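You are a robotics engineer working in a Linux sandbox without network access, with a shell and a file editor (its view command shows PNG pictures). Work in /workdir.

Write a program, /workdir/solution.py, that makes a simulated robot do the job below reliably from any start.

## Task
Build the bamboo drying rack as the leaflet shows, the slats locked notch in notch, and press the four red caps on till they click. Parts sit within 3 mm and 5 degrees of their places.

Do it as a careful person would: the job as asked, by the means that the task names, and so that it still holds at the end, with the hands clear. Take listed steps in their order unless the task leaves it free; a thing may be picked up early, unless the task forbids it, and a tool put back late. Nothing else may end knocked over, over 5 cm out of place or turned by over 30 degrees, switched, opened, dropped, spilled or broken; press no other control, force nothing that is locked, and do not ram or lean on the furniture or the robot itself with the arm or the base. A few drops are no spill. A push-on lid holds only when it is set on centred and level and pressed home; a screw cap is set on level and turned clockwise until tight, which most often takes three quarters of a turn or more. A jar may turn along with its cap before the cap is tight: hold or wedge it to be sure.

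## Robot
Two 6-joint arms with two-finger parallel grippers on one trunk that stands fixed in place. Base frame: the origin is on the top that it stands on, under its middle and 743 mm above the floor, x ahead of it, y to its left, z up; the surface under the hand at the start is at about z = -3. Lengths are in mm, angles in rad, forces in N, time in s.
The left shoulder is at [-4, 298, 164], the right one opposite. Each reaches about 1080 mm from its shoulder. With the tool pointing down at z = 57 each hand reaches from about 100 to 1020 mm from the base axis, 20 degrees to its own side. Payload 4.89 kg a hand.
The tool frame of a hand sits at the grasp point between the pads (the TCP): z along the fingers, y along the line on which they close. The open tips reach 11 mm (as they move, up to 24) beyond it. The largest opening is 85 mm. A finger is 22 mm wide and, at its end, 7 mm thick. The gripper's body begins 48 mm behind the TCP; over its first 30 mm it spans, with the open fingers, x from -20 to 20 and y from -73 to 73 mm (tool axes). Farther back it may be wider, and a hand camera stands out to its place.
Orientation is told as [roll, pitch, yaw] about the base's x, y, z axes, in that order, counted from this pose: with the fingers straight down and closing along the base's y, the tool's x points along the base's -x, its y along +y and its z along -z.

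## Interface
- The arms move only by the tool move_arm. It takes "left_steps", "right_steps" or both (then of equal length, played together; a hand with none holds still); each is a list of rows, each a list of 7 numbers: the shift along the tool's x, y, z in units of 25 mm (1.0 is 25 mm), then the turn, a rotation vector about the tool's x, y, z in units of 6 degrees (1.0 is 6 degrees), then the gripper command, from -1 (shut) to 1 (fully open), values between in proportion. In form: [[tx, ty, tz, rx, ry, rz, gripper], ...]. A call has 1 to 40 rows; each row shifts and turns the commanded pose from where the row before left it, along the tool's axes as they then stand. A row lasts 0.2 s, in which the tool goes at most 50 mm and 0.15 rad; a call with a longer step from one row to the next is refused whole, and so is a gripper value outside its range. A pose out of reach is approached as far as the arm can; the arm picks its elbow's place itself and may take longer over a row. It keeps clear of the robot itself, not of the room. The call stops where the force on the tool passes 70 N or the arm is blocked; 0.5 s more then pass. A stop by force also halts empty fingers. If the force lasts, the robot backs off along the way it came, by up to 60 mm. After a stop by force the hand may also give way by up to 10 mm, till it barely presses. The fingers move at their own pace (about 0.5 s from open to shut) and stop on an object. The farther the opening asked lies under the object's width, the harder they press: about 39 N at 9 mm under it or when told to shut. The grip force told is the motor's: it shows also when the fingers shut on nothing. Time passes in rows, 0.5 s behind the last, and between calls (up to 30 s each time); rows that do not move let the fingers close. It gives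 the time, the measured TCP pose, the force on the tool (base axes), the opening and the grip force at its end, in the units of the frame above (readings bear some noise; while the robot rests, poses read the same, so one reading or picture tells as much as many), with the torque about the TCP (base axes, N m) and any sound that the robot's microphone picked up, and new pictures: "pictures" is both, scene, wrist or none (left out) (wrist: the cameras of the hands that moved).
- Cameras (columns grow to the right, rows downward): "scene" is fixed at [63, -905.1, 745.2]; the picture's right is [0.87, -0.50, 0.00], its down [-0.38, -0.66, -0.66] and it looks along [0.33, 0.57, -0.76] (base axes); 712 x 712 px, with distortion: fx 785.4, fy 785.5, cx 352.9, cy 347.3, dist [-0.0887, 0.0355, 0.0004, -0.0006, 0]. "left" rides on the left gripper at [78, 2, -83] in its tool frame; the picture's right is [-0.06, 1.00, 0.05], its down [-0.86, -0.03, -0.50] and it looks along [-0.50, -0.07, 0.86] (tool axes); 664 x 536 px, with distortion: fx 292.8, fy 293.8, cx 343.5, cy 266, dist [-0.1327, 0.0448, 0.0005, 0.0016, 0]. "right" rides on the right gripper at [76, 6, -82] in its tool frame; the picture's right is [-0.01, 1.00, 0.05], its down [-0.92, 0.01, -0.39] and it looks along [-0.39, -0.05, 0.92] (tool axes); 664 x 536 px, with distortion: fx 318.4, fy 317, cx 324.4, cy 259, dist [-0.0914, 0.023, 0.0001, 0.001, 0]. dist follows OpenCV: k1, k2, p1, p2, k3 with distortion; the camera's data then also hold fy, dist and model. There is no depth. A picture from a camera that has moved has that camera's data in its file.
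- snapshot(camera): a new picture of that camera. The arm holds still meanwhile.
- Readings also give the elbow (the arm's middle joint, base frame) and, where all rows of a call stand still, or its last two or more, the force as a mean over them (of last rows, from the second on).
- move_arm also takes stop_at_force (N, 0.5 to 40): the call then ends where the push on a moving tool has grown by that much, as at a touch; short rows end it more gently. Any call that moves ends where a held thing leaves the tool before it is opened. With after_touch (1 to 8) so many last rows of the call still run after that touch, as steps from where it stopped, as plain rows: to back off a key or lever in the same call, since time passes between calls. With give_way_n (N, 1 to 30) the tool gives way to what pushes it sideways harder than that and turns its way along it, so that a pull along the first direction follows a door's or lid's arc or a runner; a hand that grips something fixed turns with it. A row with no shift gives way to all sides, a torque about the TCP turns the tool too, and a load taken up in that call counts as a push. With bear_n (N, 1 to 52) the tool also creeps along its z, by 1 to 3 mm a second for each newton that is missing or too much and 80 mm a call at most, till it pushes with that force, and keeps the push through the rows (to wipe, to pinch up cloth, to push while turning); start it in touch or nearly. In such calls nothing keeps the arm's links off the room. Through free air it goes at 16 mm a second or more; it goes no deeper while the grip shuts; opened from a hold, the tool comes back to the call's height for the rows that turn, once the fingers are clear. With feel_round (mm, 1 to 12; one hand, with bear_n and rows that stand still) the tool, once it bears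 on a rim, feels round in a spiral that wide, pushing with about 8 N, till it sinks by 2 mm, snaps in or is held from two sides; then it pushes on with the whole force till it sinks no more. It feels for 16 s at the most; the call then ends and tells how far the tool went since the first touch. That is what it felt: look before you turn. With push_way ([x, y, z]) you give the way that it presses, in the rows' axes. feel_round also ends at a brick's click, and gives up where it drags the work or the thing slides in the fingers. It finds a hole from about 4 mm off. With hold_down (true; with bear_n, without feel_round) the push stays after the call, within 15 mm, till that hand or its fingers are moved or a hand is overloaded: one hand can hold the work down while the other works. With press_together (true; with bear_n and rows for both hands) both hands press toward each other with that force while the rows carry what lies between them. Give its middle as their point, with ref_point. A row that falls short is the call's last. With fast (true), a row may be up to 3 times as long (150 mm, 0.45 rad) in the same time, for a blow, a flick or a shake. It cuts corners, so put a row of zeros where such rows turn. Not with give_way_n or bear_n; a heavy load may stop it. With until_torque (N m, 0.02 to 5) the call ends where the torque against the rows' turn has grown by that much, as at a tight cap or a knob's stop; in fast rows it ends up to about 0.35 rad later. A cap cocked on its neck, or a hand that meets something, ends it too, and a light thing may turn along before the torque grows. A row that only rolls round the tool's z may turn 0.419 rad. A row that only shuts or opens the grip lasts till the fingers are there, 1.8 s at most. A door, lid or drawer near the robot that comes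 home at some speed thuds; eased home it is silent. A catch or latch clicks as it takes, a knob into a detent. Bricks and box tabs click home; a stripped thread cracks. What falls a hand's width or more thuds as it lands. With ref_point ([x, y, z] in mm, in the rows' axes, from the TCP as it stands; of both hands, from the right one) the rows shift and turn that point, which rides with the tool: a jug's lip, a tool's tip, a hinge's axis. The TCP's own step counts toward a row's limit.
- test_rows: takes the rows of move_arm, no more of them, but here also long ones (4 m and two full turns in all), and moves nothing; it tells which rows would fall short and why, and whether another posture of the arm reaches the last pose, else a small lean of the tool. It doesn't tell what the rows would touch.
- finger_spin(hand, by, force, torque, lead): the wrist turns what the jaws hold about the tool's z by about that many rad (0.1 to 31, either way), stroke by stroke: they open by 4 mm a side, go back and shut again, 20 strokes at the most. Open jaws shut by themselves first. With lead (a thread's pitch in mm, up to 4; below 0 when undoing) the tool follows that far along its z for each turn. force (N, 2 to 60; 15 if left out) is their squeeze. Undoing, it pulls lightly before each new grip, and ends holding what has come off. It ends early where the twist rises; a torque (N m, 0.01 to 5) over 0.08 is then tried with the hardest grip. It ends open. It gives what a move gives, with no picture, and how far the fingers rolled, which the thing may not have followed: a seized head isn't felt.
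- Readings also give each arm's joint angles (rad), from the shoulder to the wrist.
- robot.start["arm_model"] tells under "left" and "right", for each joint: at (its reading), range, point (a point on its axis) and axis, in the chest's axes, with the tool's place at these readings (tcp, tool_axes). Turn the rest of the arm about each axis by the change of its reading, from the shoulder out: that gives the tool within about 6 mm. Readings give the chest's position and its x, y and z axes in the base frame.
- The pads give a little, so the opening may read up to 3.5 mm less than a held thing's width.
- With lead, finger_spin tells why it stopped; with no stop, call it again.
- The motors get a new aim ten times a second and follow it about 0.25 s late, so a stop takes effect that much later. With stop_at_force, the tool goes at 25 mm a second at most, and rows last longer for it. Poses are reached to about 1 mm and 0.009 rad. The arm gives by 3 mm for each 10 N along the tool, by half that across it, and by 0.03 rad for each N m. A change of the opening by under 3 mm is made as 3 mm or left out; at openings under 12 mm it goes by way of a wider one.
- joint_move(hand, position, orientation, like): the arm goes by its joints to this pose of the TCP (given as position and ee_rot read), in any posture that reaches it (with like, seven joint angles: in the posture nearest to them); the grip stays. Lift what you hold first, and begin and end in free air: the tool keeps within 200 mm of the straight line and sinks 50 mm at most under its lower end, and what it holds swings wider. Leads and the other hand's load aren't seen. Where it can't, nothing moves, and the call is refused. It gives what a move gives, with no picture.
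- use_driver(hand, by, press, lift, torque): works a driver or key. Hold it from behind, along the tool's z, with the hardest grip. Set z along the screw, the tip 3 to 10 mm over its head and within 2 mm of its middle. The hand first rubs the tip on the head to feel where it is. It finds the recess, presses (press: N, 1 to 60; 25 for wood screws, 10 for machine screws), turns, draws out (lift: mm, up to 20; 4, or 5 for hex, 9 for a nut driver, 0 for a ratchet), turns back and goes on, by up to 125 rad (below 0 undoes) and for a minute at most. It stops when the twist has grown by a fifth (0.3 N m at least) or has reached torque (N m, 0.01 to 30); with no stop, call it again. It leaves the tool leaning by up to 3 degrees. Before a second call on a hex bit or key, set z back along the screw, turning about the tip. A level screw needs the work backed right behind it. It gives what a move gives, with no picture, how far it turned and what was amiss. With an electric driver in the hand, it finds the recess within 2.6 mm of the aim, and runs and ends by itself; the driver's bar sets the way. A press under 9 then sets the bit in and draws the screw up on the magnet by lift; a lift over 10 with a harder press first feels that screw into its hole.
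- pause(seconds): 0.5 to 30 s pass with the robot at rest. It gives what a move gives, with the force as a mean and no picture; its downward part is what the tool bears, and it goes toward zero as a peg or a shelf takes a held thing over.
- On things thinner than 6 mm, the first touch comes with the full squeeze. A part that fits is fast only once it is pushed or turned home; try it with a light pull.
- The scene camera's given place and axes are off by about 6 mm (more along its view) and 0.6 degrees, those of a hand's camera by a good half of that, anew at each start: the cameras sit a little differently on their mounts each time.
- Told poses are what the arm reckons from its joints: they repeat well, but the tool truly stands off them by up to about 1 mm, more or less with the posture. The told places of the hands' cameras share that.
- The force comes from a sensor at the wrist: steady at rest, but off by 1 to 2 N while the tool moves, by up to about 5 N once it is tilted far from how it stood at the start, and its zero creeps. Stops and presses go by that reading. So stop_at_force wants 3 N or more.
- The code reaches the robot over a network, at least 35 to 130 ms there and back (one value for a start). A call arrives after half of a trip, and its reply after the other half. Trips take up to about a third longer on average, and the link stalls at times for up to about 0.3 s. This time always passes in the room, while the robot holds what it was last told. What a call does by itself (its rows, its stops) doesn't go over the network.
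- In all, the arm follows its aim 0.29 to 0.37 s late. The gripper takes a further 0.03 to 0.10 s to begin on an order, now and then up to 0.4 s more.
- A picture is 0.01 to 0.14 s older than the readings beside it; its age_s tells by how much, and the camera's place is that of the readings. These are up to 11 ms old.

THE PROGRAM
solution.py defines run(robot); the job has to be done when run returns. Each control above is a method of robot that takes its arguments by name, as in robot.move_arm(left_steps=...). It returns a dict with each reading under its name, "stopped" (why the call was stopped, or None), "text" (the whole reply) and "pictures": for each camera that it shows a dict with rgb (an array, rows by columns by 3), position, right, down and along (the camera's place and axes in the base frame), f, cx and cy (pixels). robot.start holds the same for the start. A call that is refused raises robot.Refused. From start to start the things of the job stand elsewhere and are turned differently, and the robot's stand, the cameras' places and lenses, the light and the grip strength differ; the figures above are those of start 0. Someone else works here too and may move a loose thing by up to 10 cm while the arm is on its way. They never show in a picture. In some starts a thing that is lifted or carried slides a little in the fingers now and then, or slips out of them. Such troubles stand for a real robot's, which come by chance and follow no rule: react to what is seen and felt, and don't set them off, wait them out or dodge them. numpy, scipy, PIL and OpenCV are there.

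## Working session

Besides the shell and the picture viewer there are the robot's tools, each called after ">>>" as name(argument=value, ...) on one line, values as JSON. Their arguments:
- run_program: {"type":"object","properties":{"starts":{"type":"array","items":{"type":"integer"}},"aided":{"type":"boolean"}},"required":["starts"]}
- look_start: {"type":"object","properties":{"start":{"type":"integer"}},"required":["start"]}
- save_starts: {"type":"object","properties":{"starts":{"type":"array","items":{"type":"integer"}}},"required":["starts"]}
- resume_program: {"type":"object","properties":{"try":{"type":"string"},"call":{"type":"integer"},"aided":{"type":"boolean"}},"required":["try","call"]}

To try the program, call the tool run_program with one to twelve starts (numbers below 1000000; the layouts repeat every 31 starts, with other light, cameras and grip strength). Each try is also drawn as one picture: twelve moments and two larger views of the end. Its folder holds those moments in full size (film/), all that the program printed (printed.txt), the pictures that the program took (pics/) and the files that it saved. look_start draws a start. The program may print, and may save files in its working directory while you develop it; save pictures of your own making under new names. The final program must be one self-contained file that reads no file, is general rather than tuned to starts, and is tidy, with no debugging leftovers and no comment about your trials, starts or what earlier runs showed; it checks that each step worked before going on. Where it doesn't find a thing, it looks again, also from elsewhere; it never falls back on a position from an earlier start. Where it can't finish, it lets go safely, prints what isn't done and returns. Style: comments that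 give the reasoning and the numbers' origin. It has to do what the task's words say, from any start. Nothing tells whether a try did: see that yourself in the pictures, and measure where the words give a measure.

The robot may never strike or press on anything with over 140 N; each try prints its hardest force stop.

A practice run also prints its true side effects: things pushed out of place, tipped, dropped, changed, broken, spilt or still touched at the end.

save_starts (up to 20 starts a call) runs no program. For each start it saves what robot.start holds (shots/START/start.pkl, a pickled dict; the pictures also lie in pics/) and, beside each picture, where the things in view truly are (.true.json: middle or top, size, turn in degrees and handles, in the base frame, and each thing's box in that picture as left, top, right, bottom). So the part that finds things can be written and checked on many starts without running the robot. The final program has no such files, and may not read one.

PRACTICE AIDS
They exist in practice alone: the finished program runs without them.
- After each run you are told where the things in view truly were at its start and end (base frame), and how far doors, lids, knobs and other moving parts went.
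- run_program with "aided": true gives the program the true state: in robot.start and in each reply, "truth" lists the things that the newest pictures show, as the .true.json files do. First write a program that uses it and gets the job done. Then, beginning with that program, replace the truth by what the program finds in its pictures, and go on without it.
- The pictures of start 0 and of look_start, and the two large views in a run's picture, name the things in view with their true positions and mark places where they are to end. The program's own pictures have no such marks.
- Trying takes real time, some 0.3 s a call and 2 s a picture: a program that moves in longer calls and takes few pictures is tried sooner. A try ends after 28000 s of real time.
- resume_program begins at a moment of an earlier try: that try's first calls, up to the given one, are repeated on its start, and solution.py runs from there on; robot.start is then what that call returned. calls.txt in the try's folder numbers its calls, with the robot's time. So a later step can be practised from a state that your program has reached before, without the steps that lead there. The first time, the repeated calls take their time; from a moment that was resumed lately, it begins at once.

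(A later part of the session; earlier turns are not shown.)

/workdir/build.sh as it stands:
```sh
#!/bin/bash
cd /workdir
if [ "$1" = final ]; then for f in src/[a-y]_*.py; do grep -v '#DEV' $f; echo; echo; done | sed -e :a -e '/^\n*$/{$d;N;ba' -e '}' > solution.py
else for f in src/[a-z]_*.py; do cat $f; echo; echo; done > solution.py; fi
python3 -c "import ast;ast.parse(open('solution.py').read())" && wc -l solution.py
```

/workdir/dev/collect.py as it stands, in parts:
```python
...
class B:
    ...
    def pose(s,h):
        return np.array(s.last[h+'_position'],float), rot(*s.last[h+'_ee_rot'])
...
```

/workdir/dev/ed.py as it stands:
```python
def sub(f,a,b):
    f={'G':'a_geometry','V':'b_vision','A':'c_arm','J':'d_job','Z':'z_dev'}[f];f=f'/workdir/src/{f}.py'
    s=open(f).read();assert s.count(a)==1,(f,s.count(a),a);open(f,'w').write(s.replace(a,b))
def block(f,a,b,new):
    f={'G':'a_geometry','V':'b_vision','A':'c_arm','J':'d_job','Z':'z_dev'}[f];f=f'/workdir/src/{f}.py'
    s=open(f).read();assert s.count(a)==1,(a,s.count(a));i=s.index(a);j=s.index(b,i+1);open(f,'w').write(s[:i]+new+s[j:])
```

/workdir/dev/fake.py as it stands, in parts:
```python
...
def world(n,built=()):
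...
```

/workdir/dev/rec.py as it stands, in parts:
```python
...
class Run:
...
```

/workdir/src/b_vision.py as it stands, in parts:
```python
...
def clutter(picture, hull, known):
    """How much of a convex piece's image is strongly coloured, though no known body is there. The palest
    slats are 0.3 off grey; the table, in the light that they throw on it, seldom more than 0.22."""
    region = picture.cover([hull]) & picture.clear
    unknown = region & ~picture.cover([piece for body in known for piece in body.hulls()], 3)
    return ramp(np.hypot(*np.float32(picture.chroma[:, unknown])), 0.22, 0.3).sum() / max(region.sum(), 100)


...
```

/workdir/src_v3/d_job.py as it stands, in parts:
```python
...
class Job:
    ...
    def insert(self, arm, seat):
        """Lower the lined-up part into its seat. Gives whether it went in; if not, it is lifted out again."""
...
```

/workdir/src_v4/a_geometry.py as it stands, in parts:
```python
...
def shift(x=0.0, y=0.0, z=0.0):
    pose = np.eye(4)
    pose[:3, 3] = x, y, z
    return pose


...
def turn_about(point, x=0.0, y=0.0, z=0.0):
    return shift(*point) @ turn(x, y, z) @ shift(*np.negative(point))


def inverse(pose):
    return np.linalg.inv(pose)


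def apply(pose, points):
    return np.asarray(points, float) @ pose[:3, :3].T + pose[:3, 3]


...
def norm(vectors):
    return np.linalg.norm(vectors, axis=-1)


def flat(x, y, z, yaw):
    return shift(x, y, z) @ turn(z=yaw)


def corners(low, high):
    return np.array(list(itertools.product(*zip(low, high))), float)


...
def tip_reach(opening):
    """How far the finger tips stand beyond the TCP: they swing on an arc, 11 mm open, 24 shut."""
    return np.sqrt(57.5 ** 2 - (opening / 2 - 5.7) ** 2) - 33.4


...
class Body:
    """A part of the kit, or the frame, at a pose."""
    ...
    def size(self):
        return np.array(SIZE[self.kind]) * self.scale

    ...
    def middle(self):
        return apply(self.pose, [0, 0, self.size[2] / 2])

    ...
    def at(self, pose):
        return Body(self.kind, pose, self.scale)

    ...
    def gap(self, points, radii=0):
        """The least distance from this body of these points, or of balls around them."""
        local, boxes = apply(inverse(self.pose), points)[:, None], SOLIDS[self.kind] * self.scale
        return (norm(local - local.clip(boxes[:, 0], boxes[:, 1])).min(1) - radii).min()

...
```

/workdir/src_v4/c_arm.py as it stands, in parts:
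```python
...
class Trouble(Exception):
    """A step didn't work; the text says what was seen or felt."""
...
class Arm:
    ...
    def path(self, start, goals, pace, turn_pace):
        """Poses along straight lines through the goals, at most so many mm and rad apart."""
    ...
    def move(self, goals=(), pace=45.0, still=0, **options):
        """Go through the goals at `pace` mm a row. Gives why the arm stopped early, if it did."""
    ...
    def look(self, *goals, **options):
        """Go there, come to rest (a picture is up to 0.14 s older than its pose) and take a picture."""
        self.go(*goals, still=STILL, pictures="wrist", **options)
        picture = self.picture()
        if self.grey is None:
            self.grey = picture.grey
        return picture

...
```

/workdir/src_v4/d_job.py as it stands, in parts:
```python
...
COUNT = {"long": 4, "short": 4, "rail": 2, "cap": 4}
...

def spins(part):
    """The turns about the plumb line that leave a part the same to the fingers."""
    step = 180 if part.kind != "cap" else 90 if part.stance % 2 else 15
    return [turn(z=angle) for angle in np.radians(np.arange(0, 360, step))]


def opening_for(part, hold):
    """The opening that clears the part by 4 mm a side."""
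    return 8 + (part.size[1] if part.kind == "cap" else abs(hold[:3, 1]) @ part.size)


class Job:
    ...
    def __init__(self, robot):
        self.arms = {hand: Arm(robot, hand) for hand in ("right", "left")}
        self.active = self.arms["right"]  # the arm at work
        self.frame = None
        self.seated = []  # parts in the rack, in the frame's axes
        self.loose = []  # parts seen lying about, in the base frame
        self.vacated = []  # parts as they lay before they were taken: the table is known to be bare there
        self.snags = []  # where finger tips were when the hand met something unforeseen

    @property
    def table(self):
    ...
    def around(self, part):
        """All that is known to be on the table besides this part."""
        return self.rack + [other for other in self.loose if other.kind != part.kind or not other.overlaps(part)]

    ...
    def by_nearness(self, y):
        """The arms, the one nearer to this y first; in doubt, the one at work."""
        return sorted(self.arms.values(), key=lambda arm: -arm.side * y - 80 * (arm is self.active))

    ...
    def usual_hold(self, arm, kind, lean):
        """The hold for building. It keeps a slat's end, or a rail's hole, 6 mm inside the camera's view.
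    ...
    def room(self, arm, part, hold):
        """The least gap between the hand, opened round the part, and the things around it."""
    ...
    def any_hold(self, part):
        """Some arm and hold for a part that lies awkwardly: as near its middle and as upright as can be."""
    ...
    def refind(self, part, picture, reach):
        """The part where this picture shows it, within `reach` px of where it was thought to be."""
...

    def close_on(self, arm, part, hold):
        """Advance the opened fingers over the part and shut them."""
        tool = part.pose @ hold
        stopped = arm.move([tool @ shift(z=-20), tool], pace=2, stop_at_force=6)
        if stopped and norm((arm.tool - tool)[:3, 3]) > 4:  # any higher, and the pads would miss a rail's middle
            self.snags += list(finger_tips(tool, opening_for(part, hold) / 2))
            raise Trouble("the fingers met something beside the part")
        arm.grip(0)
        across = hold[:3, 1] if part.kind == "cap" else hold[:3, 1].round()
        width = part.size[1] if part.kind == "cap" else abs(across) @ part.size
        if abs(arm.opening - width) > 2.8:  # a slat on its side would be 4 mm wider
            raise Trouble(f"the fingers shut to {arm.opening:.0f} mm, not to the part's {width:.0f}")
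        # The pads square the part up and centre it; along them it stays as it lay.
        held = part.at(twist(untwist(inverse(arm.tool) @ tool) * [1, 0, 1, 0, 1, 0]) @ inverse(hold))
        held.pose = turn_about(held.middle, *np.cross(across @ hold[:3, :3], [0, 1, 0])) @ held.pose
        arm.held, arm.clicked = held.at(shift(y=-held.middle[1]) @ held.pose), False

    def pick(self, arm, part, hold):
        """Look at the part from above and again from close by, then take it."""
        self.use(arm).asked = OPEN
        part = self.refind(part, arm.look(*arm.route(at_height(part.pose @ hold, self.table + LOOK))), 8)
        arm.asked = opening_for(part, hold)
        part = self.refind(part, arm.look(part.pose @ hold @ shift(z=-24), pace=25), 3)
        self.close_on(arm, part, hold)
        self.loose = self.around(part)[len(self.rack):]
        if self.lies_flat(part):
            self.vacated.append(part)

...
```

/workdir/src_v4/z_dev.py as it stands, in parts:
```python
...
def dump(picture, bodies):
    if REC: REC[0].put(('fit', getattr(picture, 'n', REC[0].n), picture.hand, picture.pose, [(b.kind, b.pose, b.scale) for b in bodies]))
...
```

```bash
cd /workdir/dev && cat > moves.py <<'EOF'
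from rec import *
K={'rack frame':'frame','long slat':'long','short slat':'short','top rail':'rail','peg cap':'cap'}
def bodies(T,s): return [Body(K[t['name']],flat(*t['centre'][:2],t['foot_top_z'][0],np.radians(t['yaw'])),s) for t in T if t['name'] in K]
nr=0
for d in sorted(glob.glob('/workdir/runs/0[123]*_*/rec.pkl')):
    d=d[:-8];R=Run(d);T0=R.calls[0][2].get('truth')
    if not T0: continue
    nr+=1
    s=[t['size'][0] for t in T0 if t['name']=='rack frame'][0]/280
    B0=bodies(T0,s);tab=B0[0].pose[2,3]
    try: L=open(d+'/say.txt').readlines()
    except Exception: L=open(d+'/printed.txt').readlines()
    slips=[int(l.split()[0][1:]) for l in L if l.startswith('#') and ('slipped' in l or 'set down' in l or 'DROP' in l)]
    seen=list(B0)
    for n,c in R.calls.items():
        if slips and n>=slips[0]-1: break
        T=c[2].get('truth')
        if not T or not c[2].get('pictures'): continue
        B=bodies(T,s)
        for b in B:
            if abs(b.pose[2,3]-tab)<1.5 and sum(o.kind==b.kind for o in B0)==dict(COUNT,frame=1)[b.kind] and not any(o.kind==b.kind and norm(o.middle-b.middle)<8 for o in seen):
                seen.append(b)
                if b.kind=='frame': g=sorted((b.gap(np.linspace(*o.ends,41))-o.size[1]/2,o.kind,0) for o in B if o is not b and abs(o.pose[2,3]-tab)<1.5)
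                else: g=sorted((o.gap(np.linspace(*b.ends,41) if b.kind!='cap' else [b.middle])-b.size[1]/2,o.kind,apply(inverse(b.pose),o.middle)[0]) for o in B if o is not b and abs(o.pose[2,3]-tab)<1.5)
                print(d.split('/')[-1],n,b.kind,b.middle[:2],' '.join('%.0f %s (%.0f)'%x for x in g[:2]))
print(nr)
EOF
python3 moves.py
```

```text
012_start2 53 long [310.  72.] -6 frame (-28) 16 cap (158)
012_start4 153 short [ 516. -618.] 370 cap (-35) 410 cap (59)
013_start7 28 frame [ 285. -124.] 26 long (0) 42 rail (0)
013_start7 33 long [400. -75.] 5 frame (-33) 7 rail (166)
016_start32 111 long [ 302. -284.] 22 short (63) 72 short (-59)
016_start33 61 long [ 237. -169.] 41 long (71) 55 cap (191)
016_start33 201 short [ 323. -151.] 27 cap (103) 39 cap (15)
016_start35 43 frame [ 244. -121.] 11 long (0) 24 cap (0)
016_start35 159 long [ 348. -384.] 23 short (79) 50 short (58)
016_start46 300 short [ 235. -153.] 28 frame (-6) 30 cap (142)
016_start46 577 short [ 364. -435.] 41 short (-18) 261 cap (-28)
016_start59 133 long [ 314. -222.] 19 frame (19) 69 cap (-132)
016_start59 217 short [ 304. -222.] 18 frame (-9) 75 cap (142)
016_start59 270 short [ 347. -533.] 22 short (-108) 69 short (-70)
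016_start59 359 short [ 343. -509.] 49 short (-99) 301 frame (-104)
016_start61 167 short [ 214. -233.] 134 frame (73) 173 cap (236)
017_start35 45 frame [ 261. -107.] 23 cap (0) 26 long (0)
019_start132 47 long [ 240. -171.] 11 short (140) 50 long (144)
020_start162 164 short [ 454. -323.] 23 cap (115) 67 frame (-72)
020_start162 310 frame [ 359. -134.] 54 cap (0) 57 cap (0)
020_start162 312 frame [ 447. -212.] -9 cap (0) -4 cap (0)
020_start162 314 frame [ 337. -198.] -10 rail (0) 67 cap (0)
020_start162 314 rail [ 325. -268.] -10 frame (-70) 184 cap (-185)
020_start162 317 frame [320. -75.] 82 cap (0) 91 cap (0)
022_start197 46 long [ 243. -174.] 39 long (95) 40 frame (-2)
022_start202 103 long [ 488. -319.] 45 short (-94) 92 short (-175)
022_start204 66 long [ 303. -181.] 27 short (28) 68 frame (28)
023_start315 43 frame [294.   5.] 8 rail (0) 57 rail (0)
023_start319 45 frame [244.  66.] 11 rail (0) 39 long (0)
026_start1019 46 frame [287.  98.] 23 rail (0) 32 long (0)
026_start30 65 long [ 277. -151.] 43 frame (4) 47 long (72)
026_start403 93 long [ 366. -309.] 18 frame (71) 99 cap (-103)
031_start400 45 frame [255. -32.] 25 long (0) 39 rail (0)
031_start410 56 long [ 304. -311.] 21 short (63) 29 frame (73)
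031_start558 222 rail [ 419. -401.] 109 frame (-85) 184 cap (85)
83
```

```bash
cd /workdir && python3 - <<'EOF'
import sys; sys.path.insert(0,'dev')
from ed import *
sub('J','''def spins(part):''','''def tip_hulls(tool, y):
    """The last 12 mm of each finger, which pass beside a part."""
    z = tip_reach(2 * y)
    return [apply(tool, corners((-11, side * y, z - 12), (11, side * (y + 12), z))) for side in (-1, 1)]


def spins(part):''')
sub('J','''met something unforeseen
''','''met something unforeseen
        self.doubted = []  # parts beside which something unknown has been seen
''')
sub('J','''        stopped = arm.move([tool @ shift(z=-20), tool], pace=2, stop_at_force=6)''','''        stopped = arm.move([tool @ shift(z=-20), tool], pace=1, stop_at_force=6)''')
sub('J','''        part = self.refind(part, arm.look(part.pose @ hold @ shift(z=-24), pace=25), 3)
''','''        picture = arm.look(part.pose @ hold @ shift(z=-24), pace=25)
        part = self.refind(part, picture, 3)
        self.check_beside(part, hold, picture)
''')
sub('J','''    def close_on(self, arm, part, hold):''','''    def check_beside(self, part, hold, picture):
        """See that nothing has been moved under the fingers, where it would wedge them. A doubt calls for
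        one new survey; if that finds nothing there, the fingers feel their way."""
        share = max(clutter(picture, hull, [part, *self.around(part)])
                    for hull in tip_hulls(part.pose @ hold, opening_for(part, hold) / 2))
        say('  clutter', share)  #DEV
        if share > 1 / 3 and not any(map(part.overlaps, self.doubted)):
            self.doubted.append(part)
            raise Trouble("something new seems to lie beside the part")

    def close_on(self, arm, part, hold):''')
EOF
cd dev && cat fake.py | head -40; cat truth.py | head -30
```

```text
from kin import *
import lib
class Fake:
    Refused=KeyError
    def __init__(s,n):
        s.start=pickle.load(open(f'/workdir/shots/{n}/start.pkl','rb'));s.K={h:Kin(s.start,h) for h in('left','right')};s.n=0
    def test_rows(s,**k):
        h=list(k)[0][:-6];s.n+=1;a=s.J.arms[h]
        out=s.K[h].follow(s.q[h],a.aim,k[h+'_steps'])
        ok=all(o and (a.wrist_radius(T)>255 or T[2,3]>60) for q,o,T in out)
        return {'text':'ok' if ok else 'short'}
def world(n,built=()):
    F=Fake(n);J=F.J=Job(F);F.q={}
    for h,a in J.arms.items():
        a.aim=a.parking;F.q[h],ok=F.K[h].ik(a.aim,np.array([0,-.3,1.5,1.2,1.57,0]));assert ok
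    sc=TR.scale(n)
    def B(k,t): return Body(k,flat(*t['centre'][:2],tz,np.radians(t['yaw'])),sc)
    f=TR.truth(n,'frame')[0];tz=f['foot_top_z'][0];J.frame=B('frame',f)
    for k in COUNT:(J.vacated if k in built else J.loose).extend(B(k,t) for t in TR.truth(n,k))
    J.seated=[s for s in J.seats() if s.kind in built]
    y=min(-535,min(p.ends[:,1].min() for p in J.loose+J.vacated)-45)
    for a in J.arms.values():a.shelf=flat(240,y,0,0)
    return J,F
import json,pickle,glob,numpy as np,os
def build():
    TT={}
    for s in range(31):
        T=[]
        def add(t):
            if 'centre' in t and not any(u['name']==t['name'] and np.linalg.norm(np.subtract(u['centre'],t['centre']))<5 for u in T): T.append(t)
        for c in('scene','left','right'):
            for t in json.load(open(f'/workdir/shots/{s}/pics/000_{c}.true.json'))['things']: add(t)
        for d in glob.glob('/workdir/runs/00[67]_*'):
            if int(d.split('start')[1])%31==s:
                for r in pickle.load(open(d+'/log.pkl','rb')):
                    for t in r['truth']: add(t)
        TT[s]=T
    pickle.dump(TT,open('/workdir/dev/truth.pkl','wb'))
if not os.path.exists('/workdir/dev/truth.pkl'): build()
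TT=pickle.load(open('/workdir/dev/truth.pkl','rb'))
K={'rack frame':'frame','long slat':'long','short slat':'short','top rail':'rail','peg cap':'cap','leaflet':'leaflet'}
def truth(s,kind): return [t for t in TT[s%31] if K.get(t['name'])==kind]
def scale(s): return truth(s,'frame')[0]['size'][0]/280
def table(s): return truth(s,'frame')[0]['foot_top_z'][0]
```

```bash
cd /workdir/dev && cat > tight.py <<'EOF'
from fake import *
import collections
rng=np.random.default_rng(int(sys.argv[1]));C=collections.Counter();cases=[]
def gap(a,b):
    if a.kind=='frame': a,b=b,a
    return b.gap(np.linspace(*a.ends,41) if a.kind!='cap' else [a.middle])-a.size[1]/2
t0=time.time()
W={n:world(n) for n in range(31)};base={n:(W[n][0].frame,list(W[n][0].loose)) for n in W}
while time.time()-t0<240:
    n=int(rng.integers(31));J,F=W[n];J.frame,J.loose=base[n][0],list(base[n][1]);J.reaches=lambda *a:True
    order=sorted((p for p in J.loose if p.kind!='cap'),key=lambda p:(list(COUNT).index(p.kind),norm(p.middle-J.frame.middle)))
    k=min(int(rng.geometric(.35))-1,len(order)-1)
    for p in order[:k]: J.loose.remove(p)
    who=J.frame if k==0 and rng.random()<.6 else rng.choice([p for p in order[k:] if p.kind==order[k].kind])
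    rest=[o for o in [J.frame]+J.loose if o is not who]
    for _ in range(30):
        a=rng.uniform(0,6.28);r=rng.uniform(30,100);new=who.at(shift(r*np.cos(a),r*np.sin(a))@turn_about(who.middle,z=rng.normal()*.05)@who.pose)
        if all(gap(new,o)>9 for o in rest) and new.middle[0]>225: break
    else: continue
    if who is J.frame: J.frame=new
    else: J.loose[J.loose.index(who)]=new
    res='plain';snap=(n,J.frame.pose,[(p.kind,p.pose) for p in J.loose],[(p.kind,p.pose) for p in order[:k]])
    for kind in COUNT:
        while res[:5]!='stuck' and (P:=sorted((p for p in J.loose if p.kind==kind),key=lambda p:norm(p.middle-J.frame.middle))):
            arm=J.by_nearness(P[0].middle[1])[0];h=J.usual_hold(arm,kind,0)
            p=next((p for p in P if any(J.room(arm,p.at(p.pose@s),h)>1 for s in spins(p))),None)
            if not p:
                p=P[0]
                try: a,h=J.any_hold(p);r=J.room(a,p,h)
                except Trouble: r=-9
                if r>0: res='relocated'
                else:
                    g=sorted((round(gap(p,o)),o.kind) for o in J.around(p))[:2];res='stuck %s by %s'%(kind,[x[1] for x in g if x[0]<20]);cases.append(snap)
            J.loose.remove(p)
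    C[res]+=1
print(sum(C.values()),C.most_common());pickle.dump(cases,open('/tmp/tight%s.pkl'%sys.argv[1],'wb'))
EOF
(python3 tight.py 0 & python3 tight.py 1; wait)
```

```text
#0   any hold right long 0 [411.0 -581.0 4.7] [-113.0 0.0 28.3] [-14.0 0.0] berth 20.71 room 3.36
#0   any hold left rail 0 [361.0 215.0 -3.0] [74.0 0.0 26.3] [0.0 0.0] berth 445.34 room 3.81
#0   any hold right long 0 [391.3 -384.9 6.0] [-100.5 0.0 28.3] [-14.0 0.0] berth 110.37 room 3.38
#0   any hold left rail 0 [334.0 86.0 -2.3] [52.9 0.0 26.3] [0.0 0.0] berth 328.30 room 3.75
#0   any hold left long 0 [357.8 237.9 1.5] [-99.7 0.0 26.3] [0.0 0.0] berth 483.05 room 3.35
#0   any hold right long 0 [323.0 -276.0 2.5] [2.9 4.1 30.6] [-7.0 -9.9] berth 185.10 room 2.89
#0   any hold right long 0 [389.0 -265.0 1.6] [-53.4 4.1 30.6] [7.0 -9.9] berth 102.56 room 3.17
#0   any hold right long 0 [411.0 -581.0 4.7] [-113.0 0.0 28.3] [-14.0 0.0] berth 20.71 room 3.36
#0   any hold right long 0 [411.0 -581.0 4.7] [-113.0 0.0 28.3] [-14.0 0.0] berth 20.71 room 3.36
#0   any hold left rail 0 [234.0 261.0 -1.4] [5.8 0.0 28.3] [-14.0 0.0] berth 433.07 room 0.00
#0   any hold right short 0 [305.0 -288.0 3.9] [-80.4 0.0 26.3] [0.0 0.0] berth 197.81 room 3.37
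#0   any hold left rail 0 [315.0 249.0 5.9] [72.6 0.0 26.3] [0.0 0.0] berth 466.56 room 3.79
#0   any hold left rail 0 [343.0 142.0 2.5] [100.7 0.0 26.3] [0.0 0.0] berth 405.74 room 3.94
#0   any hold right long 0 [317.1 -104.2 1.5] [114.1 -0.0 26.3] [0.0 0.0] berth 166.66 room 3.41
#0   any hold right long 0 [296.5 -354.4 -1.0] [-53.2 0.0 26.3] [0.0 0.0] berth 48.17 room 3.25
#0   any hold right long 0 [349.8 -209.9 -1.4] [101.4 0.0 26.3] [0.0 0.0] berth 182.28 room 3.36
#0   any hold right long 0 [389.0 -265.0 1.6] [-53.4 4.1 30.6] [7.0 -9.9] berth 102.56 room 3.17
#0   any hold right short 0 [332.0 -140.0 2.4] [71.5 0.0 26.3] [0.0 0.0] berth 134.53 room 3.40
#0   any hold right long 0 [411.0 -581.0 4.7] [-113.0 0.0 28.3] [-14.0 0.0] berth 20.71 room 3.36
#0   any hold right long 0 [411.0 -581.0 4.7] [-113.0 0.0 28.3] [-14.0 0.0] berth 20.71 room 3.36
#0   any hold right long 0 [411.0 -581.0 4.7] [-113.0 0.0 28.3] [-14.0 0.0] berth 20.71 room 3.36
#0   any hold right long 0 [411.0 -581.0 4.7] [-113.0 0.0 28.3] [-14.0 0.0] berth 20.71 room 3.36
#0   any hold right long 0 [281.0 -126.0 1.5] [-133.1 0.0 26.3] [0.0 0.0] berth 142.55 room 3.41
#0   any hold right long 0 [389.0 -265.0 1.6] [-53.4 4.1 30.6] [7.0 -9.9] berth 102.56 room 3.17
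#0   any hold right long 0 [275.0 -276.0 5.6] [25.0 7.9 33.7] [-14.0 -19.4] berth 127.65 room 3.14
#0   any hold right long 0 [454.0 -61.6 -1.6] [18.7 0.0 26.3] [0.0 0.0] berth 181.18 room 3.40
#0   any hold right long 0 [323.0 -276.0 2.5] [2.9 4.1 30.6] [-7.0 -9.9] berth 185.10 room 2.89
#0   any hold right long 0 [355.4 -364.7 2.4] [-88.3 4.0 31.4] [-14.0 -9.7] berth 42.21 room 3.71
#0   any hold right long 0 [323.0 -276.0 2.5] [2.9 4.1 30.6] [-7.0 -9.9] berth 185.10 room 2.89
#0   any hold left rail 0 [279.0 216.0 -0.6] [-56.5 0.0 27.5] [-7.0 0.0] berth 385.56 room 3.91
#0   any hold right long 0 [389.0 -265.0 1.6] [-53.4 4.1 30.6] [7.0 -9.9] berth 102.56 room 3.17
#0   any hold left short 0 [238.3 249.3 1.3] [98.2 0.0 26.3] [0.0 0.0] berth 463.11 room 3.39
#0   any hold right long 0 [323.0 -276.0 2.5] [2.9 4.1 30.6] [-7.0 -9.9] berth 185.10 room 2.89
#0   any hold left rail 0 [315.0 249.0 5.9] [108.9 0.0 26.3] [0.0 0.0] berth 477.43 room 3.79
#0   any hold right long 0 [341.0 -182.0 5.9] [-87.6 0.0 26.3] [0.0 0.0] berth 159.46 room 3.37
#0   any hold right long 0 [338.5 -162.2 1.5] [5.8 7.9 33.7] [-14.0 -19.4] berth 164.63 room 3.55
#0   any hold right short 0 [305.0 -288.0 3.9] [-67.0 0.0 26.3] [0.0 0.0] berth 198.17 room 3.37
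#0   any hold right long 0 [281.0 -126.0 1.5] [133.1 -0.0 26.3] [0.0 0.0] berth 171.44 room 3.41
#0   any hold right long 0 [323.0 -276.0 2.5] [2.9 4.1 30.6] [-7.0 -9.9] berth 185.10 room 2.89
#0   any hold right long 0 [323.0 -276.0 2.5] [2.9 4.1 30.6] [-7.0 -9.9] berth 185.10 room 2.89
#0   any hold right long 0 [389.0 -265.0 1.6] [-53.4 4.1 30.6] [7.0 -9.9] berth 102.56 room 3.17
407 [('plain', 366), ('relocated', 40), ("stuck rail by ['frame']", 1)]
#0   any hold right long 0 [359.2 -327.2 2.4] [131.7 0.0 26.3] [0.0 0.0] berth 33.59 room 3.40
#0   any hold right long 0 [336.0 -229.0 5.9] [-32.1 8.1 32.9] [-7.0 -19.8] berth 165.20 room 2.26
#0   any hold right long 0 [332.9 -253.7 5.9] [122.6 0.0 26.3] [0.0 0.0] berth 105.14 room 3.37
#0   any hold right long 0 [266.0 -225.0 5.6] [-13.5 -7.9 33.7] [-14.0 19.4] berth 165.54 room 1.99
#0   any hold right long 0 [250.7 -248.3 5.6] [-131.7 8.1 32.9] [-7.0 -19.8] berth 172.19 room 3.58
#0   any hold right long 0 [323.0 -276.0 2.5] [2.9 4.1 30.6] [-7.0 -9.9] berth 185.10 room 2.89
#0   any hold right long 0 [281.0 -126.0 1.5] [114.1 -0.0 26.3] [0.0 0.0] berth 169.24 room 3.41
#0   any hold right long 0 [411.0 -581.0 4.7] [-113.0 0.0 28.3] [-14.0 0.0] berth 20.71 room 3.36
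#0   any hold right long 0 [411.0 -581.0 4.7] [-113.0 0.0 28.3] [-14.0 0.0] berth 20.71 room 3.36
#0   any hold left rail 0 [334.0 86.0 -2.3] [52.9 0.0 26.3] [0.0 0.0] berth 328.30 room 3.75
#0   any hold right short 0 [332.0 -140.0 2.4] [-85.8 0.0 26.3] [0.0 0.0] berth 156.72 room 3.05
#0   any hold right long 0 [323.0 -276.0 2.5] [2.9 4.1 30.6] [-7.0 -9.9] berth 185.10 room 2.89
#0   any hold right long 0 [339.0 -314.8 3.9] [88.2 0.0 26.3] [0.0 0.0] berth 178.52 room 3.37
#0   any hold right short 0 [481.8 -372.4 0.6] [0.0 8.1 31.7] [0.0 -20.0] berth 61.31 room 2.81
#0   any hold right long 0 [411.0 -581.0 4.7] [-113.0 0.0 28.3] [-14.0 0.0] berth 20.71 room 3.36
#0   any hold right long 0 [318.0 -142.0 6.9] [70.3 0.0 26.3] [0.0 0.0] berth 135.86 room 3.37
#0   any hold right long 0 [411.0 -581.0 4.7] [-113.0 0.0 28.3] [-14.0 0.0] berth 20.71 room 3.36
#0   any hold right long 0 [422.1 -106.6 -1.6] [75.0 0.0 26.3] [0.0 0.0] berth 161.95 room 3.40
#0   any hold right long 0 [275.0 -118.0 1.3] [110.8 0.0 26.3] [0.0 0.0] berth 148.42 room 3.39
#0   any hold right long 0 [321.0 -169.0 5.6] [0.0 -4.1 29.4] [0.0 10.0] berth 114.75 room 3.27
#0   any hold left rail 0 [340.0 151.0 3.7] [87.5 0.0 26.3] [0.0 0.0] berth 408.81 room 3.74
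#0   any hold right short 0 [327.9 -425.4 7.8] [-23.5 -4.1 30.6] [-7.0 9.9] berth 8.50 room 1.72
#0   any hold right long 0 [351.2 -286.3 4.6] [-126.5 0.0 28.7] [-21.0 0.0] berth 99.49 room 3.42
#0   any hold right long 0 [447.6 -575.4 4.7] [-62.1 0.0 28.3] [-14.0 0.0] berth 24.39 room 3.35
#0   any hold right long 0 [411.0 -581.0 4.7] [-113.0 0.0 28.3] [-14.0 0.0] berth 20.71 room 3.36
#0   any hold left rail 0 [234.0 261.0 -1.4] [5.8 0.0 28.3] [-14.0 0.0] berth 433.07 room 0.00
#0   any hold right long 0 [418.2 -219.3 4.6] [0.0 -4.1 29.4] [0.0 10.0] berth 116.13 room 3.66
#0   any hold right long 0 [354.0 -149.0 1.5] [2.9 -4.1 30.6] [-7.0 9.9] berth 123.26 room 3.11
#0   any hold right long 0 [278.9 -492.9 3.9] [55.2 8.1 32.9] [-7.0 -19.8] berth 135.70 room 3.76
#0   any hold right long 0 [386.0 -226.0 4.6] [0.0 0.0 26.3] [0.0 0.0] berth 145.15 room 3.42
#0   any hold right long 0 [234.0 -154.0 -1.0] [-88.6 0.0 26.3] [0.0 0.0] berth 165.78 room 3.38
#0   any hold right long 0 [350.0 -50.0 -1.4] [67.6 0.0 26.3] [0.0 0.0] berth 186.86 room 3.36
#0   any hold right long 0 [318.0 -142.0 6.9] [70.3 0.0 26.3] [0.0 0.0] berth 135.86 room 3.37
#0   any hold right long 0 [411.0 -581.0 4.7] [-113.0 0.0 28.3] [-14.0 0.0] berth 20.71 room 3.36
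#0   any hold right short 0 [305.0 -288.0 3.9] [-53.6 0.0 26.3] [0.0 0.0] berth 198.53 room 3.37
#0   any hold right long 0 [411.0 -581.0 4.7] [-113.0 0.0 28.3] [-14.0 0.0] berth 20.71 room 3.36
#0   any hold right long 0 [321.0 -169.0 5.6] [0.0 -4.1 29.4] [0.0 10.0] berth 114.75 room 3.27
#0   any hold right long 0 [321.0 -169.0 5.6] [0.0 -4.1 29.4] [0.0 10.0] berth 114.75 room 3.27
#0   any hold right long 0 [411.0 -581.0 4.7] [-113.0 0.0 28.3] [-14.0 0.0] berth 20.71 room 3.36
#0   any hold right long 0 [329.0 -318.0 3.7] [-62.1 0.0 28.3] [-14.0 0.0] berth 42.67 room 3.36
#0   any hold right long 0 [406.0 -176.0 -1.6] [131.2 0.0 26.3] [0.0 0.0] berth 135.64 room 3.40
343 [('plain', 304), ('relocated', 38), ("stuck rail by ['frame']", 1)]
```

```bash
cd /workdir && ./build.sh
```

```text
1830 solution.py
```

>>> run_program(starts=[2000,400,183,177], aided=true)

```text
start 2000: the program ran to its end; ended at 1262 s after 472 calls; force stops 0; side effects: none; picture: runs/035_start2000/film.png
truly, at the start (base frame, mm): rack frame middle [355.0, -50.0, 26.0], turned -81.0 degrees; long slat middle [386.0, -226.0, 5.0], turned 7.0 degrees; short slat middle [401.0, -392.0, 5.0], turned 9.0 degrees; long slat middle [369.0, -267.0, 5.0], turned 8.0 degrees; short slat middle [325.0, -442.0, 5.0], turned 6.0 degrees; long slat middle [398.0, -308.0, 5.0], turned 5.0 degrees; short slat middle [370.0, -496.0, 5.0], turned 7.0 degrees; long slat middle [416.0, -353.0, 5.0], turned 6.0 degrees; short slat middle [424.0, -526.0, 5.0], turned -177.0 degrees; top rail middle [356.0, 199.0, 3.0], turned 3.0 degrees; top rail middle [343.0, 142.0, 3.0], turned 7.0 degrees; peg cap middle [500.0, 9.0, 5.0], turned 91.0 degrees; peg cap middle [520.0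, -169.0, 5.0], turned -149.0 degrees; peg cap middle [496.0, 71.0, 5.0], turned -72.0 degrees; peg cap middle [510.0, -111.0, 5.0], turned 95.0 degrees; leaflet middle [637.0, -74.0, 129.0], turned -84.0 degrees
truly, at the end (base frame, mm): rack frame middle [356.0, -50.0, 26.0], turned -81.0 degrees; long slat middle [421.0, -41.0, 18.0], turned 99.0 degrees; short slat middle [369.0, -130.0, 24.0], turned 9.0 degrees; long slat middle [378.0, -46.0, 18.0], turned 99.0 degrees; short slat middle [360.0, -77.0, 24.0], turned 9.0 degrees; long slat middle [335.0, -53.0, 18.0], turned 99.0 degrees; short slat middle [352.0, -24.0, 24.0], turned -171.0 degrees; long slat middle [292.0, -60.0, 18.0], turned 99.0 degrees; short slat middle [344.0, 30.0, 24.0], turned -171.0 degrees; top rail middle [250.0, -67.0, 39.0], turned -81.0 degrees; top rail middle [463.0, -34.0, 39.0], turned -81.0 degrees; peg cap middle [229.0, 64.0, 55.0], turned -92.0 degrees; peg cap middle [483.0, -164.0, 55.0], turned 166.0 degrees; peg cap middle [443.0, 96.0, 55.0], turned -17.0 degrees; peg cap middle [269.0, -197.0, 55.0], turned -14.0 degrees; pink food colour bottle middle [532.0, -727.0, 402.0], turned -84.0 degrees
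long slat: the part isn't where it was
long slat: the part has slipped out of the fingers
long slat: something new seems to lie beside the part
The rack is built and its four caps are pressed on.

start 400: the program ran to its end; ended at 1277 s after 498 calls; force stops 0; side effects: none; picture: runs/035_start400/film.png
truly, at the start (base frame, mm): rack frame middle [304.0, -41.0, 24.0], turned -96.0 degrees; long slat middle [304.0, -222.0, 3.0], turned -3.0 degrees; short slat middle [298.0, -395.0, 3.0], turned -10.0 degrees; long slat middle [323.0, -276.0, 3.0], turned -9.0 degrees; short slat middle [286.0, -445.0, 3.0], turned -6.0 degrees; long slat middle [299.0, -303.0, 3.0], turned 171.0 degrees; short slat middle [276.0, -496.0, 3.0], turned -5.0 degrees; long slat middle [312.0, -354.0, 3.0], turned -6.0 degrees; short slat middle [236.0, -558.0, 3.0], turned -12.0 degrees; top rail middle [387.0, 221.0, 1.0], turned -7.0 degrees; top rail middle [424.0, 148.0, 1.0], turned -10.0 degrees; peg cap middle [462.0, 22.0, 3.0], turned 86.0 degrees; peg cap middle [466.0, 99.0, 3.0], turned -44.0 degrees; peg cap middle [450.0, -140.0, 3.0], turned 43.0 degrees; peg cap middle [474.0, -11.0, 3.0], turned -170.0 degrees; satay middle [453.0, 270.0, 10.0], turned -85.0 degrees
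truly, at the end (base frame, mm): rack frame middle [304.0, -41.0, 24.0], turned -96.0 degrees; long slat middle [367.0, -48.0, 16.0], turned 84.0 degrees; short slat middle [295.0, -121.0, 22.0], turned -6.0 degrees; long slat middle [325.0, -44.0, 16.0], turned 84.0 degrees; short slat middle [300.0, -68.0, 22.0], turned -6.0 degrees; long slat middle [282.0, -39.0, 16.0], turned -96.0 degrees; short slat middle [307.0, -15.0, 22.0], turned -6.0 degrees; long slat middle [240.0, -34.0, 16.0], turned 84.0 degrees; short slat middle [311.0, 38.0, 22.0], turned -6.0 degrees; top rail middle [198.0, -30.0, 37.0], turned -96.0 degrees; top rail middle [410.0, -52.0, 37.0], turned -96.0 degrees; peg cap middle [211.0, 99.0, 52.0], turned -162.0 degrees; peg cap middle [423.0, 77.0, 52.0], turned -5.0 degrees; peg cap middle [397.0, -182.0, 52.0], turned -8.0 degrees; peg cap middle [184.0, -160.0, 52.0], turned 92.0 degrees; pink food colour bottle middle [358.0, -749.0, 401.0], turned -97.0 degrees
long slat: something new seems to lie beside the part
long slat: the part doesn't go into its seat
The rack is built and its four caps are pressed on.

start 183: the program ran to its end; ended at 1018 s after 410 calls; force stops 0; side effects: none; picture: runs/035_start183/film.png
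truly, at the start (base frame, mm): rack frame middle [304.0, -41.0, 24.0], turned -96.0 degrees; long slat middle [304.0, -222.0, 3.0], turned -3.0 degrees; short slat middle [298.0, -395.0, 3.0], turned -10.0 degrees; long slat middle [323.0, -276.0, 3.0], turned -9.0 degrees; short slat middle [286.0, -445.0, 3.0], turned -6.0 degrees; long slat middle [299.0, -303.0, 3.0], turned 171.0 degrees; short slat middle [276.0, -496.0, 3.0], turned -5.0 degrees; long slat middle [312.0, -354.0, 3.0], turned -6.0 degrees; short slat middle [236.0, -558.0, 3.0], turned -12.0 degrees; top rail middle [387.0, 221.0, 1.0], turned -7.0 degrees; top rail middle [424.0, 148.0, 1.0], turned -10.0 degrees; peg cap middle [462.0, 22.0, 3.0], turned 86.0 degrees; peg cap middle [466.0, 99.0, 3.0], turned -44.0 degrees; peg cap middle [450.0, -140.0, 3.0], turned 43.0 degrees; peg cap middle [474.0, -11.0, 3.0], turned -170.0 degrees; leaflet middle [601.0, -133.0, 127.0], turned -97.0 degrees
truly, at the end (base frame, mm): rack frame middle [304.0, -41.0, 24.0], turned -96.0 degrees; long slat middle [368.0, -47.0, 16.0], turned 84.0 degrees; short slat middle [295.0, -121.0, 22.0], turned -6.0 degrees; long slat middle [325.0, -43.0, 16.0], turned 84.0 degrees; short slat middle [301.0, -67.0, 22.0], turned -6.0 degrees; long slat middle [282.0, -39.0, 16.0], turned -96.0 degrees; short slat middle [306.0, -14.0, 22.0], turned -6.0 degrees; long slat middle [240.0, -35.0, 16.0], turned 84.0 degrees; short slat middle [311.0, 39.0, 22.0], turned -6.0 degrees; top rail middle [197.0, -31.0, 37.0], turned -96.0 degrees; top rail middle [410.0, -51.0, 37.0], turned -96.0 degrees; peg cap middle [211.0, 99.0, 52.0], turned -160.0 degrees; peg cap middle [423.0, 78.0, 52.0], turned -4.0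 degrees; peg cap middle [397.0, -181.0, 52.0], turned -7.0 degrees; peg cap middle [185.0, -160.0, 52.0], turned 93.0 degrees; lid middle [358.0, -749.0, 445.0], turned -97.0 degrees
long slat: the part isn't where it was
The rack is built and its four caps are pressed on.

start 177: the program ran to its end; ended at 1001 s after 394 calls; force stops 0; side effects: none; picture: runs/035_start177/film.png
truly, at the start (base frame, mm): rack frame middle [309.0, 57.0, 21.0], turned -92.0 degrees; long slat middle [394.0, -293.0, 2.0], turned -177.0 degrees; short slat middle [317.0, -136.0, 2.0], turned -171.0 degrees; long slat middle [270.0, -448.0, 2.0], turned -6.0 degrees; short slat middle [351.0, -362.0, 2.0], turned 2.0 degrees; long slat middle [345.0, -407.0, 2.0], turned 3.0 degrees; short slat middle [316.0, -223.0, 2.0], turned -2.0 degrees; long slat middle [389.0, -265.0, 2.0], turned 2.0 degrees; short slat middle [392.0, -176.0, 2.0], turned -170.0 degrees; top rail middle [277.0, 328.0, 0.0], turned 3.0 degrees; top rail middle [387.0, 261.0, 0.0], turned 170.0 degrees; peg cap middle [510.0, 63.0, 2.0], turned 134.0 degrees; peg cap middle [456.0, 173.0, 2.0], turned -98.0 degrees; peg cap middle [485.0, 85.0, 2.0], turned 18.0 degrees; peg cap middle [465.0, -32.0, 2.0], turned 105.0 degrees; leaflet middle [636.0, 6.0, 127.0], turned -88.0 degrees
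truly, at the end (base frame, mm): rack frame middle [310.0, 57.0, 21.0], turned -92.0 degrees; long slat middle [291.0, 57.0, 13.0], turned -92.0 degrees; short slat middle [307.0, -15.0, 19.0], turned 178.0 degrees; long slat middle [253.0, 59.0, 13.0], turned -93.0 degrees; short slat middle [312.0, 128.0, 19.0], turned -3.0 degrees; long slat middle [367.0, 54.0, 13.0], turned -92.0 degrees; short slat middle [311.0, 81.0, 19.0], turned -3.0 degrees; long slat middle [329.0, 55.0, 13.0], turned 88.0 degrees; short slat middle [309.0, 33.0, 19.0], turned 177.0 degrees; top rail middle [215.0, 61.0, 32.0], turned -93.0 degrees; top rail middle [405.0, 52.0, 32.0], turned 88.0 degrees; peg cap middle [220.0, 176.0, 46.0], turned -109.0 degrees; peg cap middle [410.0, 168.0, 46.0], turned -62.0 degrees; peg cap middle [210.0, -55.0, 46.0], turned -118.0 degrees; peg cap middle [400.0, -63.0, 46.0], turned 61.0 degrees; lid middle [507.0, -722.0, 445.0], turned -79.0 degrees
long slat: the part isn't where it was
The rack is built and its four caps are pressed on.
```

```bash
cd /workdir && for s in 2000 400 183 177; do echo == $s; grep clutter runs/035_start$s/say.txt | awk '{printf "%s:%s ", $1,$3}'; echo; grep -E 'TROUBLE|any hold|set down|hand over' runs/035_start$s/say.txt | cut -c1-150; done; echo; grep -n -B42 -A14 "doesn't go into" runs/035_start400/say.txt | cut -c1-190
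```

```text
== 2000
#48:0.27 #66:0.00 #125:0.01 #171:0.00 #205:0.41 #236:0.44 #255:0.00 #276:0.00 #294:0.00 #311:0.00 #328:0.00 #347:0.00 #368:0.00 #389:0.00 #411:0.00 #433:0.00 #453:0.00 
#85 TROUBLE the part isn't where it was
#128 TROUBLE the part has slipped out of the fingers
#165   any hold right long 1 [314.4 -309.8 2.7] [19.3 0.0 26.3] [0.0 0.0] berth 211.82 room 3.71
#169   hand over [320.0 -240.0 84.8] 0.00 0.00 [385.7 -225.6 4.7]
#185   set down [385.7 -225.6 4.7] 0 1.38
#205 TROUBLE something new seems to lie beside the part
== 400
#47:0.85 #78:0.88 #96:0.18 #115:0.00 #133:0.00 #209:0.15 #233:0.91 #258:0.00 #269:0.08 #290:0.00 #301:0.06 #322:0.00 #333:0.06 #352:0.03 #363:0.07 #382:0.01 #399:0.00 #419:0.00 #439:0.00 #462:0.06 #481:0.00 
#47 TROUBLE something new seems to lie beside the part
#166 TROUBLE the part doesn't go into its seat
#206   any hold left long 0 [245.8 19.9 21.6] [2.9 0.0 27.5] [-7.0 0.0] berth 168.70 room 8.06
#214   set down [304.5 -221.7 3.3] 0 -0.00
#253   any hold right short 0 [297.7 -394.6 3.0] [-17.4 0.0 27.5] [7.0 -0.0] berth 93.96 room 3.38
#263   set down [304.5 -221.7 3.3] 0 -0.41
#285   any hold right short 0 [285.8 -444.0 3.0] [-5.8 0.0 28.3] [14.0 -0.0] berth 72.36 room 3.39
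#295   set down [304.5 -221.7 3.3] 0 -0.40
#317   any hold right short 0 [275.5 -495.1 2.9] [-5.8 0.0 28.3] [14.0 -0.0] berth 47.81 room 3.31
#327   set down [304.5 -221.7 3.3] 0 -0.35
#347   any hold right short 0 [236.3 -556.8 3.0] [32.2 -3.7 31.8] [28.0 8.8] berth 19.39 room 3.70
#357   set down [304.5 -221.7 3.3] 0 -1.43
== 183
#80:0.00 #99:0.07 #119:0.00 #138:0.00 #166:0.00 #177:0.00 #198:0.00 #209:0.00 #231:0.00 #242:0.00 #262:0.04 #273:0.00 #292:0.00 #310:0.00 #332:0.00 #352:0.00 #373:0.00 #393:0.00 
#47 TROUBLE the part isn't where it was
#161   any hold right short 0 [298.3 -395.4 2.5] [-17.4 0.0 27.5] [7.0 -0.0] berth 93.27 room 3.24
#171   set down [274.9 -230.5 2.6] 0 -0.41
#193   any hold right short 0 [286.4 -445.0 2.6] [-5.8 0.0 28.3] [14.0 -0.0] berth 71.59 room 3.28
#203   set down [274.9 -230.5 2.6] 0 -0.09
#225   any hold right short 0 [276.3 -496.3 2.5] [-5.8 0.0 28.3] [14.0 -0.0] berth 46.76 room 3.24
#236   set down [274.9 -230.5 2.6] 0 -0.28
#257   any hold right short 0 [236.9 -558.2 2.5] [58.8 -3.4 31.5] [35.0 8.2] berth 34.85 room 3.59
#267   set down [274.9 -230.5 2.6] 0 -1.80
== 177
#48:0.00 #76:0.00 #88:0.00 #151:0.00 #174:0.00 #186:0.00 #205:0.00 #224:0.00 #241:0.00 #258:0.00 #278:0.00 #301:0.00 #318:0.00 #339:0.00 #359:0.00 #378:0.00 
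#67   any hold right long 0 [388.6 -264.4 2.4] [-53.3 4.1 30.6] [7.0 -9.9] berth 145.74 room 3.01
#81   set down [345.1 -406.9 2.3] 0 -0.81
#110 TROUBLE the part isn't where it was
#168   any hold right long 0 [270.3 -447.8 2.2] [-67.2 0.0 26.3] [0.0 0.0] berth 24.13 room 3.09
#179   set down [345.1 -406.9 2.3] 0 0.30

25-#96   clutter 0.18
26-#99   held [0.1 -0.1 -0.1 -0.0 2.0 -0.4] 1.00 [0.1 0.1 0.9 3.0 15.8 1.3] 12.70 3
27-#99   frame [0.1 -0.1 -0.0 2.6 -0.6 0.6] 0.78
28-#101    trim [0.2 0.2 0.2 0.4]
29-#102   inserted 0.47 [-1.2 -0.1 1.7]
30-#106   proud 0.09 [-0.3 -0.1 1.7]
31-#108   frame [-0.0 0.2 0.1 1.4 -0.3 -0.8] 0.84
32-#112 long left [298.2 -303.0] 171.29 -95.80 0.00 57.89
33-#114   part [-0.8 1.4 0.0 0.0 0.0 -0.5] 0.98 (0.98 0.07 1.00) 0.22
34-#115   part [0.3 0.0 0.1 -0.0 0.1 0.7] 0.99 (0.99 0.12 0.71) 0.13
35-#115   clutter 0.00
36-#118   held [0.4 0.5 0.5 -0.1 0.1 1.3] 0.95 [0.2 0.1 0.9 2.9 16.3 2.2] 12.70 3
37-#118   frame [-0.3 -1.2 0.2 2.4 -3.2 0.2] 0.82
38-#120    trim [0.0 -0.0 0.0 0.5]
39-#121   inserted 0.39 [-0.3 -0.1 0.5]
40-#125   proud 0.19 [0.2 0.3 1.7]
41-#127   frame [-0.1 0.2 0.4 0.1 -1.8 -0.8] 0.86
42-#131 long left [311.9 -353.2] 174.09 -95.84 0.00 43.83
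43-#132   part [-4.4 -5.6 0.0 -0.1 0.0 -3.3] 0.75 (0.86 0.09 1.00) 0.83
44-#133   part [-3.8 -0.0 0.0 -0.0 0.0 0.5] 0.86 (0.98 0.13 0.71) 1.06
45-#133   clutter 0.00
46-#137   held [-10.8 0.7 0.4 -0.1 9.5 -0.3] 0.87 [0.3 0.1 1.0 2.8 15.9 2.0] 12.70 3
47-#137   frame [0.1 0.0 0.5 1.6 -3.3 1.0] 0.84
48-#139    trim [-0.1 1.0 -0.1 -1.4]
49-#140    trim [-0.1 0.1 -0.1 0.3]
50-#141   inserted 4.18 [-0.3 0.0 0.4]
51-#143   inserted 4.17 [-0.7 0.0 0.8]
52-#145   inserted 4.37 [-0.6 -0.2 1.4]
53-#147   held [-2.6 -0.2 -4.3 -0.4 127.9 2.1] 0.94 [0.7 0.1 0.7 2.8 11.0 1.5] 12.70 3
54-#147   frame [-0.1 0.3 0.6 1.5 -2.4 -0.9] 0.83
55-#149    trim [-0.1 0.6 -0.1 -0.2]
56-#150   inserted 4.18 [-0.4 -0.2 1.7]
57-#152   inserted 4.38 [-0.8 -0.6 1.8]
58-#154   inserted 4.48 [-0.4 -0.3 1.0]
59-#156   held [-1.9 0.2 -4.8 -0.4 132.4 -0.6] 0.91 [0.8 0.2 0.8 2.9 12.2 2.4] 12.70 3
60-#156   frame [0.1 -0.1 0.6 1.4 -2.2 -0.3] 0.79
61-#158    trim [0.1 1.2 0.1 0.9]
62-#159    trim [0.7 -0.3 0.7 -0.5]
63-#160    trim [-0.1 -0.2 -0.1 0.7]
64-#161   inserted 3.84 [-0.5 -0.8 1.8]
65-#163   inserted 3.94 [-0.8 -0.6 1.8]
66-#165   inserted 3.94 [-0.3 -0.6 0.6]
67:#166 TROUBLE the part doesn't go into its seat
68-#193   frame [0.7 0.4 -0.3 1.7 1.4 -0.2] 0.87
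69-#193   sighted long [247.8 22.3 27.5] 0.94 -> [246.0 20.2 20.0] 0 [53, 88, 34, 72, 49, 75, 35, 70] 
70-#193   sighted long [258.5 17.2 55.0] 0.94 -> [246.1 20.1 20.3] 0 [25, 87, 22, 73, 20, 74, 15, 70] 
71-#193   sighted long [406.6 492.2 1.5] 0.78 -> [406.9 498.6 -8.2] 3 [11, 15, 13, 17, 11, 16, 14, 21] 
72-#204   inspected 5 long [246.2 22.3 25.5] 0.97 -> [245.8 19.9 21.6] 0 [7.5 -0.5] [28, 88, 29, 55, 35, 77, 25, 55] 
73-#206   any hold left long 0 [245.8 19.9 21.6] [2.9 0.0 27.5] [-7.0 0.0] berth 168.70 room 8.06
74-#208   part [-2.5 -0.4 0.0 -0.0 0.0 0.3] 1.00 (0.96 0.02 0.95) 0.49
75-#209   part [0.9 0.2 0.1 -0.0 -0.0 0.8] 0.96 (0.99 0.12 0.76) 0.43
76-#209   clutter 0.15
77-#214   set down [304.5 -221.7 3.3] 0 -0.00
78-#228   inspected 5 long [303.8 -221.7 7.5] 1.25 -> [305.7 -220.7 2.9] 0 [-0.0 0.0] [93, 93, 35, 60, 76, 76, 38, 55] 
79-#231 long right [305.7 -220.7] -2.79 84.14 0.00 195.94
80-#232   part [-0.6 -0.1 0.0 0.0 0.0 -1.1] 0.98 (0.96 0.24 1.00) 0.19
81-#233   part [0.6 -0.0 0.1 -0.0 0.0 0.4] 1.00 (0.99 0.39 0.76) 0.11
```

```bash
cd /workdir/dev && python3 rec.py 035_start400 132 133 137 147
```

```text
(no output)
```

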